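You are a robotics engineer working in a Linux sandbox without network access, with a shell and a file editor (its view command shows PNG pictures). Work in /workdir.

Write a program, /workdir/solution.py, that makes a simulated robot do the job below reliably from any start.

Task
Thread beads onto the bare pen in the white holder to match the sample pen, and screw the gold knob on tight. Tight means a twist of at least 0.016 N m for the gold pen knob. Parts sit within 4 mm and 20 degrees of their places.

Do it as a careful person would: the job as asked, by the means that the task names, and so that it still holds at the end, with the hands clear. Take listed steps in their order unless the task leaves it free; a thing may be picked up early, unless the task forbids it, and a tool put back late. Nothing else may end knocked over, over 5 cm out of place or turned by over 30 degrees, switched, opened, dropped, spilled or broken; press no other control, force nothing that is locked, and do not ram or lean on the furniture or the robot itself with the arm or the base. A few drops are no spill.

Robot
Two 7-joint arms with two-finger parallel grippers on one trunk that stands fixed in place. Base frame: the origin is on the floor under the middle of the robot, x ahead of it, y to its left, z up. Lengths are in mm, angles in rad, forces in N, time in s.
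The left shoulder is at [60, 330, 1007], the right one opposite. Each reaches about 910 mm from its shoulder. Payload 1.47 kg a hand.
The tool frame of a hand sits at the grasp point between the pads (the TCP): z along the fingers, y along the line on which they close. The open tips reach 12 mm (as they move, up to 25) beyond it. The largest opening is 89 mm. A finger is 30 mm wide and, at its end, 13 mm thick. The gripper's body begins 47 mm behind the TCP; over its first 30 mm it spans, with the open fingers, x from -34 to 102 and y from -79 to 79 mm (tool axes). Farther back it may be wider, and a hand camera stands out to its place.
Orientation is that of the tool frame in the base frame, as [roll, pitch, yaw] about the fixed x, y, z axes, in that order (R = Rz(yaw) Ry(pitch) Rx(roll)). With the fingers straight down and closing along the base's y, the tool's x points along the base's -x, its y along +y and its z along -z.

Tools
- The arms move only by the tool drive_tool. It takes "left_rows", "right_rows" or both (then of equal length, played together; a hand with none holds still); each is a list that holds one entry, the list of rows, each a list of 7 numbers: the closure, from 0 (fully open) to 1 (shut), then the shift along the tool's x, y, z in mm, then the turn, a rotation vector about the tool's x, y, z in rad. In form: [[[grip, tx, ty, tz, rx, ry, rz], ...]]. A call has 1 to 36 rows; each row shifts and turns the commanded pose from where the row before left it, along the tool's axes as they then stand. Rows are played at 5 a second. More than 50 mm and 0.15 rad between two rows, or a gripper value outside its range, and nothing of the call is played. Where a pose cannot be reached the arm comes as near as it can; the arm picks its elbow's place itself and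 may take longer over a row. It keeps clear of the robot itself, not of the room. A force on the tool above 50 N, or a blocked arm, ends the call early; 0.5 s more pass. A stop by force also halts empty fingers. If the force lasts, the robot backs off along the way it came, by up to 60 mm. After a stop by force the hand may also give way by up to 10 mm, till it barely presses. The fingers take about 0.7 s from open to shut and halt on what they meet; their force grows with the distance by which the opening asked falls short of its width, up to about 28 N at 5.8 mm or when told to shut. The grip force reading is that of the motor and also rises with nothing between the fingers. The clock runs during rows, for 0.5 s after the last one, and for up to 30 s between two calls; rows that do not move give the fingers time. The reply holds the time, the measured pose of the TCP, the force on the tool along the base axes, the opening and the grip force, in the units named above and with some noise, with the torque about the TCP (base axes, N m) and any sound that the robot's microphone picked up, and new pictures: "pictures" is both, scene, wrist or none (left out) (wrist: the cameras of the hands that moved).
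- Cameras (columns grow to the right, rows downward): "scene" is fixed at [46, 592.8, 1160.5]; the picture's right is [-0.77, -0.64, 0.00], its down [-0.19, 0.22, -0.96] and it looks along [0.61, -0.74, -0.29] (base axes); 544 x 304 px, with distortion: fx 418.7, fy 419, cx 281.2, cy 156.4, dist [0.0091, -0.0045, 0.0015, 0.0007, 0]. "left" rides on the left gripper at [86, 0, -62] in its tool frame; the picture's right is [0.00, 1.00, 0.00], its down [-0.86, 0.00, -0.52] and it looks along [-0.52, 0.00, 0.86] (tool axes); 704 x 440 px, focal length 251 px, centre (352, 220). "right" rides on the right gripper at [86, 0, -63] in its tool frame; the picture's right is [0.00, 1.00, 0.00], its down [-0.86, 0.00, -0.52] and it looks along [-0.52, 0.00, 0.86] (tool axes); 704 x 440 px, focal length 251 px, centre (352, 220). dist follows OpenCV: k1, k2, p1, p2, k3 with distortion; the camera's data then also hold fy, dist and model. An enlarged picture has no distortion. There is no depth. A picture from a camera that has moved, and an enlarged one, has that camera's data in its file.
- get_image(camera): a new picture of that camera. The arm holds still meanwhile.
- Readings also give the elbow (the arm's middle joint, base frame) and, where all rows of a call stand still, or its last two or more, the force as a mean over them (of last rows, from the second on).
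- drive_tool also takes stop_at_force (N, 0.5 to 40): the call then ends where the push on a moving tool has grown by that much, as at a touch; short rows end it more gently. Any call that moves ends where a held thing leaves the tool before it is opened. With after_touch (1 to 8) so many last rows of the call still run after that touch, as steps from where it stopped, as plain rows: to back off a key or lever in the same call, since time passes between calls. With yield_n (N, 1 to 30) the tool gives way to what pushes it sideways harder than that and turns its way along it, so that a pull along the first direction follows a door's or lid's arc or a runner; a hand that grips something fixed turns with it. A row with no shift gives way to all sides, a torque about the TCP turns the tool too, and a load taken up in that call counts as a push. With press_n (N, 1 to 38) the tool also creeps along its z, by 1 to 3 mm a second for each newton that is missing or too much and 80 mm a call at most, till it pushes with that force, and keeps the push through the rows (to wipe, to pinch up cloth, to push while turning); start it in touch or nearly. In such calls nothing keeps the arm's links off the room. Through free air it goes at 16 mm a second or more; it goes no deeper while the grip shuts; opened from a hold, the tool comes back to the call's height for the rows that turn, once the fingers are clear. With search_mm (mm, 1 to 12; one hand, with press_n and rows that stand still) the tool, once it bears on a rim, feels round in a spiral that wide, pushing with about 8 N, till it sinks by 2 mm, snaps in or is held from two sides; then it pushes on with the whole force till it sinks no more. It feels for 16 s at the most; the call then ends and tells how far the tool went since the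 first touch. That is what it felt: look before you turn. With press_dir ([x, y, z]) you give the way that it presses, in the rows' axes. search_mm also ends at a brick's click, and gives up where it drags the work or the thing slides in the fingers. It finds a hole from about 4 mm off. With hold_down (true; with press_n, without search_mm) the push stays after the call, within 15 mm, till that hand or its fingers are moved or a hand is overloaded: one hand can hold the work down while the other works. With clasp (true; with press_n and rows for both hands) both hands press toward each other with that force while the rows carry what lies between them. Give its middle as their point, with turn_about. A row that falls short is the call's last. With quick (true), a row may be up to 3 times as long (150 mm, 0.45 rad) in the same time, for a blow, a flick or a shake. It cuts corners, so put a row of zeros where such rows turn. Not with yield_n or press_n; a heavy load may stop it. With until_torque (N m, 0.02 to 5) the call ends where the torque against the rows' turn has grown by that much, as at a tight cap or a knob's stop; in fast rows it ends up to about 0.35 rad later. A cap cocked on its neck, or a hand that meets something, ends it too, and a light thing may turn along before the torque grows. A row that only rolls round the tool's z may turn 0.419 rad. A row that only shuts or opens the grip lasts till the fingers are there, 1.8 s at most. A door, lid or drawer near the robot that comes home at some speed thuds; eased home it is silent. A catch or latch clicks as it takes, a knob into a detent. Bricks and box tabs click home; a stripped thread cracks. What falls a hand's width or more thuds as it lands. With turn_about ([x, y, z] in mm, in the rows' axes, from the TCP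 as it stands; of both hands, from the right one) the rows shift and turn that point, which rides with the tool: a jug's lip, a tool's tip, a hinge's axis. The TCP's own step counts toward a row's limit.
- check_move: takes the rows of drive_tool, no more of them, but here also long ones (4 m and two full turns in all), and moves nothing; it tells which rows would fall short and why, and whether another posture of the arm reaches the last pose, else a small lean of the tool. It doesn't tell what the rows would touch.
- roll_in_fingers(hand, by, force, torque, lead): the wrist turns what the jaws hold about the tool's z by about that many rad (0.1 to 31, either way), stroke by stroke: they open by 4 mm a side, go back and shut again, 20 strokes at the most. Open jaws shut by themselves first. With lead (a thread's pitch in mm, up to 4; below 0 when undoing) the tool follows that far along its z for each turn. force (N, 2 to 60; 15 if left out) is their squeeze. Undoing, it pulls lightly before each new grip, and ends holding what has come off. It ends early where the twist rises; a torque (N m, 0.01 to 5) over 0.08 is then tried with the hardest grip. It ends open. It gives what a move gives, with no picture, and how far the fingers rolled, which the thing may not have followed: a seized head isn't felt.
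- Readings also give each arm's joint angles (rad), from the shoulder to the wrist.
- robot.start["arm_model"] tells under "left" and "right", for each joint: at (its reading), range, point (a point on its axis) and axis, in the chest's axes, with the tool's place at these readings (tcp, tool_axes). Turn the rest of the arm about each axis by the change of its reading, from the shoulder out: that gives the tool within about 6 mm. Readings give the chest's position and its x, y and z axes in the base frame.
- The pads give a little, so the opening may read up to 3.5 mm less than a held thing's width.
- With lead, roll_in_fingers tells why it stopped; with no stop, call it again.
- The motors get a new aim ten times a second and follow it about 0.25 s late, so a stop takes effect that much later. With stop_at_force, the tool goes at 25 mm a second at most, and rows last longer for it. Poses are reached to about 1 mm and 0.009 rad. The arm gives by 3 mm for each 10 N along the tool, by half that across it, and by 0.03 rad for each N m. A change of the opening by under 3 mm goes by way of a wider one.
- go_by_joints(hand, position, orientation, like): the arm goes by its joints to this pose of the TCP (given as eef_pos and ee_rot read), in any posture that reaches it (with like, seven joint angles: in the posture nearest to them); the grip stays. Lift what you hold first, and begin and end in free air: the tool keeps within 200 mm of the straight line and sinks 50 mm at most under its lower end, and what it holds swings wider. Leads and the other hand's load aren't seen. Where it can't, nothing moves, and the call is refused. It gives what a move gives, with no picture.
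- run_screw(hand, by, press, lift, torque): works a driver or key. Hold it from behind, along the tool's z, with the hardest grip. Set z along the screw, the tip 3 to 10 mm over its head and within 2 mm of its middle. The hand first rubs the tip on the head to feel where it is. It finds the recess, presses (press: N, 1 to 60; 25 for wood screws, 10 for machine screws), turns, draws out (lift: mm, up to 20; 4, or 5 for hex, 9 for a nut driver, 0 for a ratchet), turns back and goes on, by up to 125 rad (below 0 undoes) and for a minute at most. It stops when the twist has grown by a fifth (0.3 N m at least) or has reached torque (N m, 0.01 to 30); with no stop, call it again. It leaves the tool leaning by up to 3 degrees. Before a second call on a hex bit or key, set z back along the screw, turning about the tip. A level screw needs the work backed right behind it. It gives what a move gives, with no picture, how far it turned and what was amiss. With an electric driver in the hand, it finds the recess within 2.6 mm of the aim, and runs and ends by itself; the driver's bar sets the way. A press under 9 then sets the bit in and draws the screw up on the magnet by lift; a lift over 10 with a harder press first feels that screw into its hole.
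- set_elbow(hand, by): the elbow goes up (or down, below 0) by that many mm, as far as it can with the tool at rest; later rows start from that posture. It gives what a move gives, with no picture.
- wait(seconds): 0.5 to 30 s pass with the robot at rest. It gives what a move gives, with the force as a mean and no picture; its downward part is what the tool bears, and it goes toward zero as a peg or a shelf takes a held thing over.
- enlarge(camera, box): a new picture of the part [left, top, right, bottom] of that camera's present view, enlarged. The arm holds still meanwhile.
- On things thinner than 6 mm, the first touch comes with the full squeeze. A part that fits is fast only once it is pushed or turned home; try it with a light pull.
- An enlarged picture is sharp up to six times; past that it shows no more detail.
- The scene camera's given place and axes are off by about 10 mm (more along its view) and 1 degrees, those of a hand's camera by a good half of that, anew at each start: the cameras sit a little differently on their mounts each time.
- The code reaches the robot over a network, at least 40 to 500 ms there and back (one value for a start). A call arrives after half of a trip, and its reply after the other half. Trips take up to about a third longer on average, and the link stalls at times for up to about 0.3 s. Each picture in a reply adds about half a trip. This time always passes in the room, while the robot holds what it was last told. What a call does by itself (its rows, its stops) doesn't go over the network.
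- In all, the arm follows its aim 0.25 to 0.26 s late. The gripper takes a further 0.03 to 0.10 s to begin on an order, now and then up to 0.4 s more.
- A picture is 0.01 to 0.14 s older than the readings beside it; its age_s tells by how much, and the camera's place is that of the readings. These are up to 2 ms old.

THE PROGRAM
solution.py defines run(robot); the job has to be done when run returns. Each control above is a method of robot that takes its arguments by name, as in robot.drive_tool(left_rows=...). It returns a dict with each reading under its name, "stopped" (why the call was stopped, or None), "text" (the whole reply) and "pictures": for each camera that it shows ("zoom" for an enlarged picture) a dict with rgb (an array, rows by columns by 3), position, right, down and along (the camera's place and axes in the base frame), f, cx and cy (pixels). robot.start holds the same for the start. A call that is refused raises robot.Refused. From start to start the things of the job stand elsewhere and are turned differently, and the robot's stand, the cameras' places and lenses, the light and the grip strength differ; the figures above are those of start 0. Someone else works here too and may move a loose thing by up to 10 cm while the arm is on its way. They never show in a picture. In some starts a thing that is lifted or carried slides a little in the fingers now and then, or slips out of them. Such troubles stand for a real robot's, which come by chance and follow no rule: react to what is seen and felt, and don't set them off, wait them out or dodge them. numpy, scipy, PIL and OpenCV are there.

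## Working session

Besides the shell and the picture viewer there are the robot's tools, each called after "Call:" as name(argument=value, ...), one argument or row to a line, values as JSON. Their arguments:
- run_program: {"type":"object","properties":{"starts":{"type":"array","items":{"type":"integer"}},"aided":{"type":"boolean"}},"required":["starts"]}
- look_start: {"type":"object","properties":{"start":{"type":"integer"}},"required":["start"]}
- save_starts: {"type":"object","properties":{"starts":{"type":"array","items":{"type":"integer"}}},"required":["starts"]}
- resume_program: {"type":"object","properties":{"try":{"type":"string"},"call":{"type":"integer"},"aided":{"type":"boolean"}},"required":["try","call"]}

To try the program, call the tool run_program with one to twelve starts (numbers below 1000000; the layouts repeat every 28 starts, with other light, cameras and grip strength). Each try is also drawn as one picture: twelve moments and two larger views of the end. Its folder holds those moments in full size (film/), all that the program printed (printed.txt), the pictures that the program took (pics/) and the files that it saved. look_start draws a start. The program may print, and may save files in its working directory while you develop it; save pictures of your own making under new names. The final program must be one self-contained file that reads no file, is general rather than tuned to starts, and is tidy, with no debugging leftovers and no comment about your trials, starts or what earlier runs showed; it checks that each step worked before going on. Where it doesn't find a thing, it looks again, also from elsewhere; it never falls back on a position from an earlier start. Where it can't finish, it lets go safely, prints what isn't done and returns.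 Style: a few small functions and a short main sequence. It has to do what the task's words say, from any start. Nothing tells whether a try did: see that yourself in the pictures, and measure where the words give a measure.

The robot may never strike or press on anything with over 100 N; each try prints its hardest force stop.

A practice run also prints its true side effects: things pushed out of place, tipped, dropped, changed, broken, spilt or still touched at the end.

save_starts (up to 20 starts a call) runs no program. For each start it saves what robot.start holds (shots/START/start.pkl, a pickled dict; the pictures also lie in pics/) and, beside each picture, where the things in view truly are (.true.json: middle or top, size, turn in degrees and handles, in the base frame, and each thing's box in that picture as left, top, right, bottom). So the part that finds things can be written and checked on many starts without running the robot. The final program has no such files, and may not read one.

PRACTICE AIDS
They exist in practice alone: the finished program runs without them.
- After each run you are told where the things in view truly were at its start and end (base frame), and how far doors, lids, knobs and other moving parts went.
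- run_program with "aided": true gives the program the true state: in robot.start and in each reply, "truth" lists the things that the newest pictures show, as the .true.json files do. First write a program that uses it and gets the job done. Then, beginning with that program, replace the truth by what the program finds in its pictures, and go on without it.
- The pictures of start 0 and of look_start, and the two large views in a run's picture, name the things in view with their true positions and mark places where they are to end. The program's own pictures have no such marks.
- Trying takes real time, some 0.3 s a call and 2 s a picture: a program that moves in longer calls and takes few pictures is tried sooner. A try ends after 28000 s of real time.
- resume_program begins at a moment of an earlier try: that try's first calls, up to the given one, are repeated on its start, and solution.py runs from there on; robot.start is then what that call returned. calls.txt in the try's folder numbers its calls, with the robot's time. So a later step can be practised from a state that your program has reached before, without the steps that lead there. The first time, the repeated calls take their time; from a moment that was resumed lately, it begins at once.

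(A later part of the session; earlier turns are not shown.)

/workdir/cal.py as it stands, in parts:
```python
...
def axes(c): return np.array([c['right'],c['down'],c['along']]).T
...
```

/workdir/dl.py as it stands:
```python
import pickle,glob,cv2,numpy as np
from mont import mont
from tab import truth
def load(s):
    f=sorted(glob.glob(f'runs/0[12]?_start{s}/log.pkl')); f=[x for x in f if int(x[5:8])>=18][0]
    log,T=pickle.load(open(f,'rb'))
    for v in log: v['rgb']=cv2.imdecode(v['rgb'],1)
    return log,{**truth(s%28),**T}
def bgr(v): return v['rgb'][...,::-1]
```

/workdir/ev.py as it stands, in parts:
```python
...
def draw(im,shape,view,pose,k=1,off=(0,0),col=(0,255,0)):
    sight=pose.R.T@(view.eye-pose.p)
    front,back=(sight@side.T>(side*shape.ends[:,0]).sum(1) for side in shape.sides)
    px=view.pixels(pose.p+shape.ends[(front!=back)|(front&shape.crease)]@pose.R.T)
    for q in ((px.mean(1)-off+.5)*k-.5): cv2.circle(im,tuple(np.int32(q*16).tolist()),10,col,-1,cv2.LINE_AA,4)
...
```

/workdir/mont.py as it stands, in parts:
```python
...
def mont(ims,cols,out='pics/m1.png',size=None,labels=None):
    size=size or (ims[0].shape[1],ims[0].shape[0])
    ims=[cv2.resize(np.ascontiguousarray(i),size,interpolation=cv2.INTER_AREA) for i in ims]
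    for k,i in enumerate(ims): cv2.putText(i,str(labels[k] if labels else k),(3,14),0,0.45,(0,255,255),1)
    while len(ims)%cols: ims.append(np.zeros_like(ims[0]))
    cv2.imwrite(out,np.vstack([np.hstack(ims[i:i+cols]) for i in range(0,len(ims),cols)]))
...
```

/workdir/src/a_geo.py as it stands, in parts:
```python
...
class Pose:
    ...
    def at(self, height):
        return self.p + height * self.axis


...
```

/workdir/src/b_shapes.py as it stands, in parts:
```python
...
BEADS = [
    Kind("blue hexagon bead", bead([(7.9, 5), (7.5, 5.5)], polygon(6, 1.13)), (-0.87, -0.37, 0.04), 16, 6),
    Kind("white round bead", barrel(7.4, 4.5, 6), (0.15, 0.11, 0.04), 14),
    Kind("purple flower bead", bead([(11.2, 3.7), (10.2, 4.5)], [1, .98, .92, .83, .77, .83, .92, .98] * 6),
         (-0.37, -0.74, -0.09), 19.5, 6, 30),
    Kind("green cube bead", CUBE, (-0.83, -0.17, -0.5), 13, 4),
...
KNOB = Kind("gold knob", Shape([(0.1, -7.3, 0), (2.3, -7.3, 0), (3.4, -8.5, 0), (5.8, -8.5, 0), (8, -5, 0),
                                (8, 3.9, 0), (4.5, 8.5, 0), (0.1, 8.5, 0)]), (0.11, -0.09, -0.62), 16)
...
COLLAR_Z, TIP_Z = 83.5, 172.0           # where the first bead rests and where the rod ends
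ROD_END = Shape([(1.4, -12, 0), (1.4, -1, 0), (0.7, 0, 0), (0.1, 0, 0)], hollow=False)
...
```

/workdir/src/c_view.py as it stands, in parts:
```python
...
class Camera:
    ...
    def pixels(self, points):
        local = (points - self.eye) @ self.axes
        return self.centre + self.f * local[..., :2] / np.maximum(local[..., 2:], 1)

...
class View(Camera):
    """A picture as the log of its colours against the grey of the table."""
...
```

```bash
cd /workdir; cut -c1-190 runs/021_start1/debug.txt | grep -v "locate [a-z]* [a-z]* " | head -150
```

```text
[0 0s] SURVEY
[22 42s]   find_board -> [674.  -82.5 758. ] ax[0. 0. 1.] 
[22 42s]   find_pens -> [ 613.37 -194.44  758.83] ax[-0.  0.  1.] [ 724.51 -213.3   757.31] ax[-0.01 -0.    1.  ] 
[22 42s]   spots {'blu': [588.0, -38.0, 763.0], 'whi': [664.0, -290.0, 757.0], 'pur': [617.0, 216.0, 755.0], 'gre': [740.0, 192.0, 758.0], 'red': [759.0, 31.0, 765.0], 'yel': [764.0, -19.0, 
[25 71s]   beads_on -> blu whi pur gre red yel pin 
[25 71s] order ['blue hexagon bead', 'white round bead', 'purple flower bead', 'green cube bead', 'red barrel bead', 'yellow star bead', 'pink round bead']
[29 75s]   locate -> [587.42 -37.05 763.26] ax[ 0.06 -0.02 -1.  ] TRUE [587.0, -37.0, 763.0] tilt 0
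[29 75s]   at_rest -> [587.33 -37.1  763.5 ] ax[ 0. -0. -1.] TRUE [587.0, -37.0, 763.0] tilt 0
[29 75s] plan blue hexagon bead 1 cost 4.09 tilt 0.00 hold 4.50 held [-0.  -0.  20.5] roll 0.23
[34 83s]   locate -> [587.64 -36.37 763.5 ] ax[ 0.05  0.09 -0.99] TRUE [587.0, -37.0, 763.0] tilt 0
[34 83s]   at_rest -> [587.64 -36.37 763.5 ] ax[ 0.  0. -1.] TRUE [587.0, -37.0, 763.0] tilt 0
[34 83s] plan blue hexagon bead 1 cost 4.14 tilt 0.00 hold 4.50 held [ 4.  -0.  20.5] roll 0.24
[39 91s]    width right 11 -> 15.80 12.90 [-0.4  0.1  0.4] at [583.9 -39.4 784.2]
[46 99s] rod_tip 9.16
[46 99s]   rod_tip -> [ 613.03 -194.52  929.72] TRUE [613.0, -194.0, 844.0] tilt 0
[49 102s] follow blue hexagon bead 7.05
[49 102s]   follow -> [ 613.96 -195.59  943.06] ax[-0.04 -0.02  1.  ] TRUE [614.0, -195.0, 943.0] tilt 0
[49 102s] held [ 4.76  0.   20.71] [ 0.  0. -1.] seen [ 4.16  0.26 21.05] [-0.05  0.01 -1.  ]
[51 110s] depth 26.33 26.00
[57 118s]   beads_on -> blu 
[61 122s]   locate -> [ 663.83 -289.6   756.71] ax[-0.01 -0.02 -1.  ] TRUE [664.0, -289.0, 756.0] tilt 0
[61 122s]   at_rest -> [ 664.15 -289.59  756.  ] ax[-0. -0. -1.] TRUE [664.0, -289.0, 756.0] tilt 0
[61 122s] plan white round bead 1 cost 2.67 tilt 0.00 hold 5.00 held [ 4.  0. 20.] roll 0.07
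[66 130s]   locate -> [ 664.31 -289.48  756.  ] ax[-0.01  0.01  1.  ] TRUE [664.0, -289.0, 756.0] tilt 0
[66 130s]   at_rest -> [ 664.31 -289.48  756.  ] ax[-0.  0.  1.] TRUE [664.0, -289.0, 756.0] tilt 0
[66 130s] plan white round bead 1 cost 2.85 tilt 0.00 hold 5.00 held [ 4.  0. 20.] roll 0.01
[71 139s]    width right 9 -> 14.00 12.70 [-0.8  0.1 -0.1] at [ 658.9 -288.9  775.4]
[78 146s] rod_tip 9.29
[78 146s]   rod_tip -> [ 613.22 -194.31  929.75] TRUE [613.0, -194.0, 844.0] tilt 0
[81 150s] follow white round bead 5.80
[81 150s]   follow -> [ 613.42 -195.81  943.29] ax[ 0.   -0.03  1.  ] TRUE [613.0, -195.0, 944.0] tilt 1
[81 150s] held [ 5.31  0.   19.41] [ 0.  0. -1.] seen [ 5.11  0.33 19.44] [-0.    0.03 -1.  ]
[83 157s] depth 26.68 27.00
[89 165s]   beads_on -> blu whi 
[93 170s]   locate -> [616.53 217.36 755.25] ax[ 0.05  0.03 -1.  ] TRUE [616.0, 218.0, 754.0] tilt 0
[93 170s]   at_rest -> [616.82 217.54 754.5 ] ax[ 0.  0. -1.] TRUE [616.0, 218.0, 754.0] tilt 0
[93 170s] plan purple flower bead 0 cost 15.09 tilt 30.00 hold 1.73 held [-11.    -0.    23.27] roll 0.10
[99 182s]   locate -> [617.13 216.62 754.5 ] ax[-0.02  0.01 -1.  ] TRUE [616.0, 218.0, 754.0] tilt 0
[99 182s]   at_rest -> [617.13 216.62 754.5 ] ax[-0.  0. -1.] TRUE [616.0, 218.0, 754.0] tilt 0
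[99 182s] plan purple flower bead 0 cost 15.11 tilt 30.00 hold 1.73 held [-11.    -0.    23.27] roll 0.10
[104 190s]    width left 14.50 -> 14.70 0.10 [-1.2  0.  -0.5] at [615.8 216.1 780.3]
[109 198s]   locate -> None TRUE [574.0, 291.0, 754.0] tilt 0
[109 198s] SURVEY
[131 232s]   find_board -> [674.  -82.5 758. ] ax[0. 0. 1.] 
[131 232s]   find_pens -> [ 613.22 -194.17  758.78] ax[ 0.01 -0.01  1.  ] [ 723.64 -213.23  758.26] ax[ 0. -0.  1.] 
[131 232s]   spots {'pur': [575.0, 290.0, 755.0], 'gre': [741.0, 193.0, 757.0], 'red': [759.0, 31.0, 765.0], 'yel': [766.0, -18.0, 762.0], 'pin': [592.0, 153.0, 758.0], 'bla': [618.0, 21.0, 
[134 253s]   locate -> [574.08 291.03 754.99] ax[ 0.04  0.03 -1.  ] TRUE [574.0, 291.0, 754.0] tilt 0
[134 253s]   at_rest -> [574.18 291.22 754.5 ] ax[ 0.  0. -1.] TRUE [574.0, 291.0, 754.0] tilt 0
[134 253s] plan purple flower bead 0 cost 16.70 tilt 30.00 hold 1.73 held [-11.     0.    23.27] roll 1.21
[140 266s]   locate -> [574.47 289.68 754.5 ] ax[-0.02 -0.01 -1.  ] TRUE [574.0, 291.0, 754.0] tilt 0
[140 266s]   at_rest -> [574.47 289.68 754.5 ] ax[ 0. -0. -1.] TRUE [574.0, 291.0, 754.0] tilt 0
[140 266s] plan purple flower bead 0 cost 16.77 tilt 30.00 hold 1.73 held [-11.    -0.    23.27] roll 1.23
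[145 274s]    width left 14.50 -> 19.00 11.70 [-0.2 -0.1  0.2] at [572.4 287.6 781. ]
[152 284s] rod_tip 6.07
[152 284s]   rod_tip -> [ 614.02 -195.29  930.36] TRUE [613.0, -194.0, 844.0] tilt 0
[155 287s] follow purple flower bead 6.67
[155 287s]   follow -> [ 614.71 -196.3   940.74] ax[ 0.01 -0.01  1.  ] TRUE [614.0, -196.0, 941.0] tilt 1
[155 287s] held [-10.7    0.    24.42] [ 0.5   0.   -0.87] seen [-9.52 -0.24 25.53] [ 0.49 -0.01 -0.87]
[157 294s] depth 22.93 24.00
[163 301s]   beads_on -> blu whi pur 
[167 305s]   locate -> [741.36 192.81 756.53] ax[-0.08  0.07  0.99] TRUE [740.0, 194.0, 756.0] tilt 0
[167 305s]   at_rest -> [741.37 192.81 756.5 ] ax[-0.  0.  1.] TRUE [740.0, 194.0, 756.0] tilt 0
[167 305s] plan green cube bead 0 cost 7.51 tilt 35.00 hold 3.91 held [-11.    -0.    21.09] roll -0.92
[172 314s]   locate -> [740.62 193.55 756.5 ] ax[ 0.02  0.   -1.  ] TRUE [740.0, 194.0, 756.0] tilt 0
[172 314s]   at_rest -> [740.62 193.55 756.5 ] ax[ 0.  0. -1.] TRUE [740.0, 194.0, 756.0] tilt 0
[172 314s] plan green cube bead 0 cost 7.52 tilt 35.00 hold 3.91 held [-11.    -0.    21.09] roll -0.92
[177 323s]    width left 8 -> 13.20 11.60 [-0.4 -0.8 -1. ] at [738.5 196.8 781.1]
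[184 332s] rod_tip 5.95
[184 332s]   rod_tip -> [ 614.06 -195.24  931.03] TRUE [613.0, -194.0, 844.0] tilt 0
[187 335s] follow green cube bead 7.77
[187 335s]   follow -> [ 613.85 -196.29  945.28] ax[ 0.   -0.02  1.  ] TRUE [613.0, -195.0, 945.0] tilt 1
[187 335s] held [-11.01   0.    22.34] [ 0.58  0.   -0.82] seen [-11.14   0.32  22.06] [ 0.57  0.01 -0.82]
[189 343s] depth 30.17 28.00
[195 350s]   beads_on -> blu whi pur gre 
[199 355s]   locate -> [760.1   30.76 765.22] ax[ 0.2  -0.1  -0.97] TRUE [758.0, 32.0, 764.0] tilt 0
[199 355s]   at_rest -> [760.4   30.62 764.5 ] ax[ 0. -0. -1.] TRUE [758.0, 32.0, 764.0] tilt 0
[199 355s] plan red barrel bead 0 cost 6.92 tilt 35.00 hold 3.91 held [-11.    -0.    21.09] roll 0.01
[204 362s]   locate -> [758.55  31.59 764.5 ] ax[-0.03  0.02 -1.  ] TRUE [758.0, 32.0, 764.0] tilt 0
[204 362s]   at_rest -> [758.55  31.59 764.5 ] ax[-0.  0. -1.] TRUE [758.0, 32.0, 764.0] tilt 0
[204 362s] plan red barrel bead 0 cost 7.11 tilt 35.00 hold 3.91 held [-11.     0.    21.09] roll 0.09
[209 371s]    width left 9 -> 14.20 12.30 [ 1.   0.2 -0.3] at [755.5  33.1 788.5]
[216 380s] rod_tip 5.71
[216 380s]   rod_tip -> [ 614.12 -195.28  931.15] TRUE [613.0, -194.0, 844.0] tilt 0
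[219 384s] follow red barrel bead 8.62
[219 384s]   follow -> [ 614.19 -194.8   945.38] ax[ 0.08 -0.12  0.99] TRUE [614.0, -195.0, 946.0] tilt 1
[219 384s] held [-11.01   0.    21.59] [ 0.57  0.   -0.82] seen [-11.29  -0.15  21.35] [ 0.67  0.03 -0.74]
[221 387s]    stopped stopped in row 7 (left hand): the force on the tool changed by as much [-0.2  0.6  1.2] [ 0.01 -0.04  0.02]
[221 387s] depth 1.14 28.00
[224 390s] follow red barrel bead 8.51
[224 390s]   follow -> [ 613.7  -196.37  946.79] ax[ 0.09 -0.15  0.99] TRUE [614.0, -196.0, 947.0] tilt 1
[224 390s] held [-11.01   0.    21.59] [ 0.57  0.   -0.82] seen [-11.16   0.01  21.42] [ 0.68  0.04 -0.73]
[226 394s]    stopped stopped in row 7 (left hand): the force on the tool changed by as much [0.5 0.2 1.3] [ 0.04 -0.01  0.  ]
[226 394s] depth 0.88 28.00
[233 400s] rod_tip 5.60
[233 400s]   rod_tip -> [ 613.84 -195.35  931.1 ] TRUE [613.0, -194.0, 844.0] tilt 0
[236 403s] follow red barrel bead 8.60
[236 403s]   follow -> [ 613.51 -196.32  945.56] ax[ 0.08 -0.12  0.99] TRUE [614.0, -196.0, 946.0] tilt 1
[236 403s] held [-11.01   0.    21.59] [ 0.57  0.   -0.82] seen [-11.17   0.25  21.34] [ 0.67  0.03 -0.74]
[238 411s] depth 27.63 28.00
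[244 418s]   beads_on -> blu whi pur gre red 
[248 423s]   locate -> [766.58 -18.04 762.27] ax[ 0.04  0.   -1.  ] TRUE [765.0, -18.0, 762.0] tilt 0
[248 423s]   at_rest -> [766.49 -17.99 762.5 ] ax[ 0. -0. -1.] TRUE [765.0, -18.0, 762.0] tilt 0
[248 423s] plan yellow star bead 1 cost 15.96 tilt 30.00 hold 1.73 held [-11.    -0.    23.27] roll -0.00
[254 433s]   locate -> [765.61 -16.98 762.5 ] ax[ 0.   -0.01 -1.  ] TRUE [765.0, -18.0, 762.0] tilt 0
[254 433s]   at_rest -> [765.61 -16.98 762.5 ] ax[ 0. -0. -1.] TRUE [765.0, -18.0, 762.0] tilt 0
[254 433s] plan yellow star bead 1 cost 15.96 tilt 30.00 hold 1.73 held [-11.    -0.    23.27] roll -0.01
[259 442s]    width right 15.50 -> 20.50 11.40 [-0.2  0.3  1.9] at [764.5 -17.9 788.8]
[266 451s] rod_tip 6.61
[266 451s]   rod_tip -> [ 613.49 -194.79  930.24] TRUE [613.0, -194.0, 844.0] tilt 0
[269 454s] follow yellow star bead 8.63
[269 454s]   follow -> [ 614.39 -197.63  941.18] ax[ 0.04 -0.    1.  ] TRUE [614.0, -198.0, 942.0] tilt 2
[269 454s] held [-11.99  -0.    23.45] [ 0.5  -0.   -0.87] seen [-12.45   1.65  23.52] [ 0.54 -0.   -0.84]
[271 461s] depth 22.80 24.00
[277 469s]   beads_on -> blu whi pur gre red yel 
[281 474s]   locate -> [590.52 153.89 757.66] ax[ 0.   -0.01 -1.  ] TRUE [591.0, 155.0, 757.0] tilt 0
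[281 474s]   at_rest -> [590.77 154.05 757.  ] ax[ 0. -0. -1.] TRUE [591.0, 155.0, 757.0] tilt 0
[281 474s] plan pink round bead 1 cost 5.93 tilt 25.00 hold 4.00 held [-11.    -0.    20.24] roll -0.08
[286 481s]   locate -> [591.   154.32 757.  ] ax[-0.   -0.02 -1.  ] TRUE [591.0, 155.0, 757.0] tilt 0
[286 481s]   at_rest -> [591.   154.32 757.  ] ax[-0. -0. -1.] TRUE [591.0, 155.0, 757.0] tilt 0
[286 481s] plan pink round bead 1 cost 5.96 tilt 25.00 hold 4.00 held [-11.     0.    20.24] roll -0.08
[291 489s]    width right 11 -> 16.10 12.80 [ 0.1 -0.2  0. ] at [592.3 155.3 779.5]
[298 497s] rod_tip 8.97
[298 497s]   rod_tip -> [ 613.76 -194.76  930.11] TRUE [613.0, -194.0, 844.0] tilt 0
[301 500s] follow pink round bead 7.43
[301 500s]   follow -> [ 614.67 -194.72  945.36] ax[0.02 0.   1.  ] TRUE [614.0, -194.0, 945.0] tilt 0
[301 500s] held [-10.97  -0.    19.71] [ 0.42  0.   -0.91] seen [-11.26   0.66  19.85] [ 0.43 -0.01 -0.9 ]
[303 504s]    stopped stopped in row 8 (right hand): the force on the tool changed by as muc [-0.7 -0.6  0.2] [-0.01  0.03  0.04]
[303 504s] depth 3.16 17.50
[306 507s] follow pink round bead 7.23
[306 507s]   follow -> [ 613.93 -195.02  945.11] ax[ 0.02 -0.01  1.  ] TRUE [614.0, -194.0, 945.0] tilt 0
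[306 507s] held [-10.97  -0.    19.71] [ 0.42  0.   -0.91] seen [-11.55   0.69  19.54] [ 0.44 -0.   -0.9 ]
[308 510s]    stopped stopped in row 7 (right hand): the force on the tool changed by as muc [-0.4  0.1  1. ] [ 0.02  0.06 -0.01]
[308 510s] depth 1.23 17.50
[315 517s] rod_tip 8.91
[315 517s]   rod_tip -> [ 613.73 -194.66  930.35] TRUE [614.0, -194.0, 844.0] tilt 0
[318 520s] follow pink round bead 7.32
[318 520s]   follow -> [ 614.41 -194.69  944.96] ax[ 0.03 -0.01  1.  ] TRUE [614.0, -194.0, 945.0] tilt 1
[318 520s] held [-10.97  -0.    19.71] [ 0.42  0.   -0.91] seen [-11.39   0.3   19.58] [ 0.44  0.   -0.9 ]
[320 526s] depth 19.19 17.50
[326 534s]   beads_on -> blu whi pur gre red yel pin 
[330 540s]   locate -> [ 731.78 -104.8   766.51] ax[0.01 0.01 1.  ] TRUE [732.0, -104.0, 766.0] tilt 0
[330 540s]   at_rest -> [ 731.79 -104.8   766.5 ] ax[0. 0. 1.] TRUE [732.0, -104.0, 766.0] tilt 0
[330 540s] plan gold knob 1 cost 2.04 tilt 20.00 hold 5.43 held [-8.   -0.   19.57] roll -0.29
[335 547s]   locate -> [ 731.68 -104.73  766.5 ] ax[0.02 0.01 1.  ] TRUE [732.0, -104.0, 766.0] tilt 0
[335 547s]   at_rest -> [ 731.68 -104.73  766.5 ] ax[0. 0. 1.] TRUE [732.0, -104.0, 766.0] tilt 0
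[335 547s] plan gold knob 1 cost 2.26 tilt 20.00 hold 5.43 held [-8.    0.   19.57] roll -0.34
[340 556s]    width right 11 -> 15.70 12.10 [0.3 0.3 0.2] at [ 733.3 -104.2  787.7]
[347 564s] rod_tip 8.66
[347 564s]   rod_tip -> [ 613.52 -194.78  929.71] TRUE [614.0, -194.0, 844.0] tilt 0
[350 567s] follow gold knob 5.75
```

```bash
cd /workdir && tail -9 runs/021_start3/debug.txt | cut -c1-200; tail -9 runs/021_start12/debug.txt | cut -c1-200
```

```text
[66 120s]   follow -> [ 523.06 -124.65  941.15] ax[-0.03 -0.02  1.  ] TRUE [524.0, -125.0, 942.0] tilt 0
[66 120s] held [ 7.95 -0.   21.13] [ 0. -0. -1.] seen [ 6.66 -0.64 21.53] [-0.04  0.   -1.  ]
[68 128s] depth 26.25 26.00
[74 136s]   beads_on -> blu 
[78 140s] locate white round bead 7.94 0.72512627
[78 140s]   locate -> [670.94 -22.83 763.95] ax[ 0.   -0.01 -1.  ] TRUE [671.0, -23.0, 764.0] tilt 0
[78 140s]   at_rest -> [673.91 -20.96 756.  ] ax[-0. -0. -1.] TRUE [671.0, -23.0, 764.0] tilt 0
[78 140s] plan white round bead 0 cost inf tilt -20.00 hold -4.47 held [-11.     0.    29.47] roll 0.32
[81 145s] END
[49 112s]   follow -> [612.94 -83.99 943.29] ax[0.06 0.02 1.  ] TRUE [614.0, -84.0, 943.0] tilt 0
[49 112s] held [ 7.48  0.   20.41] [ 0. -0. -1.] seen [ 6.98 -0.39 20.61] [ 0.06 -0.   -1.  ]
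[51 120s] depth 26.42 26.00
[57 129s]   beads_on -> blu 
[61 135s] locate white round bead 7.27 0.8304483
[61 135s]   locate -> [758.48  15.5  765.21] ax[-0.   -0.01 -1.  ] TRUE [759.0, 16.0, 764.0] tilt 0
[61 135s]   at_rest -> [762.3   17.67 756.  ] ax[-0. -0. -1.] TRUE [759.0, 16.0, 764.0] tilt 0
[61 135s] plan white round bead 0 cost inf tilt -20.00 hold -12.66 held [-11.     0.    37.66] roll 1.16
[64 141s] END
```

```bash
cd /workdir && cut -c1-170 runs/021_start1/debug.txt | grep -v "locate [a-z]* [a-z]* " | tail -n +151; ls -la --time-style=full-iso runs/021_start1/ runs/021_start3 | cut -c30-; ls runs/021_start1/pics/*.png | wc -l; sed -n '100,104p' runs/021_start1/calls.txt | cut -c1-200; nproc; uptime
```

```text
[350 567s]   follow -> [ 613.23 -195.63  946.64] ax[ 0.02 -0.01  1.  ] TRUE [613.0, -195.0, 947.0] tilt 1
[350 567s] held [-8.81  0.   19.35] [ 0.34 -0.   -0.94] seen [-8.8   0.67 19.21] [ 0.35 -0.   -0.94]
[352 572s]    stopped stopped in row 10 (right hand): the force on the tool changed by as mu [-1.3  1.   0.4] [-0.05  0.03  0.01]
[352 572s] knob depth 1.38
[354 575s]    stopped stopped in row 6 (right hand): the force on the tool changed by as muc [ 0.8  0.2 -0.6] [-0.03  0.01 -0.03]
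[357 579s] strokes 5.38 right 2.44 0
[364 590s]    width right 11 -> 15.80 11.50 [ 0.4  0.9 -0.4] at [ 613.3 -195.6  955.4]
[366 597s] stroke 0 2.44 True
[370 604s]    width right 11 -> 15.50 12.30 [ 0.2 -0.3  0. ] at [ 614.2 -195.9  954.7]
[372 611s] stroke 2.44 2.44 True
[376 618s]    width right 11 -> 15.40 11.60 [ 0.1 -0.5  1.1] at [ 614.5 -195.3  955.4]
[378 625s] stroke 4.88 2.45 True
[382 632s]    width right 11 -> 15.60 12.10 [ 1.3 -1.5  0.5] at [ 614.  -195.2  954.7]
[384 639s] stroke 7.33 2.45 True
[388 646s]    width right 11 -> 15.40 11.30 [ 1.2 -0.6  0.5] at [ 614.2 -195.1  953.8]
[390 653s] stroke 9.77 2.44 True
[394 660s]    width right 11 -> 15.70 11.70 [-0.1 -0.7 -0.1] at [ 614.4 -195.2  953.8]
[396 667s] stroke 12.22 2.44 True
[400 674s]    width right 11 -> 15.70 11.80 [ 1.1 -0.4 -0.3] at [ 613.5 -194.3  954. ]
[402 681s] stroke 14.66 2.45 True
[406 688s]    width right 11 -> 15.80 11.90 [-0.5 -0.1 -0.3] at [ 613.7 -195.   954.3]
[408 695s] stroke 17.11 2.45 True
[412 703s]    width right 11 -> 15.50 11.70 [-0.1 -0.1  0.1] at [ 613.7 -194.7  953.3]
[414 710s] stroke 19.55 2.45 True
[418 717s]    width right 11 -> 15.30 11.70 [0.9 0.3 0.1] at [ 613.  -194.6  952.8]
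[420 724s] stroke 22.00 2.45 True
[424 731s]    width right 11 -> 15.60 11.70 [-1.1 -0.6 -0.1] at [ 614.2 -195.2  953.4]
[426 738s] stroke 24.45 2.45 True
[430 745s]    width right 11 -> 15.80 11.80 [-0.9  0.9  0.8] at [ 613.5 -194.7  952.5]
[432 752s] stroke 26.90 2.45 True
[436 759s]    width right 11 -> 15.80 12.00 [-0.3 -0.9 -0.3] at [ 614.  -195.4  952.7]
[438 766s] stroke 29.34 2.45 True
[442 774s]    width right 11 -> 15.60 11.30 [-0.6 -0.7  0.6] at [ 613.9 -195.1  951.4]
[444 780s] stroke 31.79 2.44 True
[448 788s]    width right 11 -> 15.50 11.70 [ 0.6  0.1 -0.1] at [ 614.2 -195.6  952. ]
[450 794s] stroke 34.23 2.44 True
[454 802s]    width right 11 -> 15.50 11.90 [1.2 0.6 0.7] at [ 614.2 -195.6  951.2]
[456 806s]    stopped stopped in row 11 (right hand): the torque grew by the amount asked; t [1.4 0.2 1.2] [ 0.   -0.04 -0.03]
[456 806s] stroke 36.67 0.94 False
[457 809s]    stopped stopped in row 7 (right hand): the torque grew by the amount asked; th [ 0.3  0.3 -0.3] [-0.02  0.    0.01]
[457 809s]   more 0.12 False
[463 817s] END


 4096 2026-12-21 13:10:19.300864635 +0000 .
 4096 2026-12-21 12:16:27.176864635 +0000 ..
10385 1970-01-01 00:00:00.000000000 +0000 calls.txt
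16313 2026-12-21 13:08:46.838063196 +0000 debug.txt
 4096 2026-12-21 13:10:19.184864635 +0000 film
16241 1970-01-01 00:00:00.000000000 +0000 film.png
22666 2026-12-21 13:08:46.856864635 +0000 log.pkl
 4096 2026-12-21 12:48:14.385462516 +0000 pics
    0 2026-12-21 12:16:27.911610674 +0000 printed.txt
52514 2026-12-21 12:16:27.188021590 +0000 solution.py



4096 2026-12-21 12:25:58.860864635 +0000 .
4096 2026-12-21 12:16:27.176864635 +0000 ..
1698 1970-01-01 00:00:00.000000000 +0000 calls.txt
3255 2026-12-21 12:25:04.921021167 +0000 debug.txt
4096 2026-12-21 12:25:58.836864635 +0000 film
8727 1970-01-01 00:00:00.000000000 +0000 film.png
5546 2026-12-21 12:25:04.924345317 +0000 log.pkl
4096 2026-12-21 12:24:49.872117684 +0000 pics
  96 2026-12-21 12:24:50.792864635 +0000 printed.txt
2514 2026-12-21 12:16:22.768842714 +0000 solution.py
82
100 184.1 s drive_tool
101 185.5 s drive_tool
102 187.9 s drive_tool
103 189.3 s drive_tool
104 190.3 s drive_tool
2
 13:11:06 up  4:02,  0 users,  load average: 0.00, 0.00, 0.00
```

```bash
cd /workdir && cat > rl.py <<'EOF'
from ev import *
KINDS={k.name:k for k in BEADS+[KNOB]}
def unplain(x):
    if isinstance(x,dict) and 'png' in x:
        rgb=cv2.imdecode(x['png'],1); a=x['axes']
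        v=View(dict(rgb=rgb,position=x['eye'],right=a[:,0],down=a[:,1],along=a[:,2],f=x['f'],cx=x['centre'][0]+.5,cy=x['centre'][1]+.5),grey=x['grey']); v.rgb=rgb; v.n=x['n']; return v
    if isinstance(x,tuple) and len(x)==3 and x[0]=='pose': return Pose(x[1],x[2])
    if isinstance(x,str): return KINDS.get(x,x)
    if isinstance(x,list): return [unplain(y) for y in x]
    return x
def entries(run,name):
    for n,a,r,t in pickle.load(open(f'{run}/log.pkl','rb')):
        if n==name: yield unplain(a),unplain(r),t
def vcrop(v,shape,pose,half=14,size=190,g=.55):
    c=v.pixels(pose.p); h=half*v.f/((pose.p-v.eye)@v.axes[:,2]); k=size/(2*h); off=c-h
    im=cv2.warpAffine(np.ascontiguousarray(v.rgb[...,::-1]),np.array([[k,0,(-off[0]+.5)*k-.5],[0,k,(-off[1]+.5)*k-.5]]),(size,size),flags=cv2.INTER_CUBIC)
    im=np.uint8(255*(im/255)**g)
    if shape is not None: draw(im,shape,v,pose,k,off)
    return im
if __name__=='__main__':
    ims=[];L=[]
    for run in sys.argv[2:]:
        if 'f' in sys.argv[1]:
            for (k,v,g),r,t in entries(run,'follow'): ims.append(vcrop(v,k.shape,r,15,200)); L.append(v.n)
        if 'r' in sys.argv[1]:
            for (vs,pen),r,t in entries(run,'rod_tip'):
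                for v in vs: ims.append(vcrop(v,ROD_END,Pose(r if r is not None else pen.at(TIP_Z),pen.R),9,200)); L.append(v.n)
        if 'l' in sys.argv[1]:
            for (k,v,p),r,t in entries(run,'locate'): ims.append(vcrop(v,k.shape if r else None,r or Pose(p),18,200)); L.append(v.n)
    mont(ims,7,labels=L)
EOF
python rl.py fr runs/021_start1
```

```text
(no output)
```

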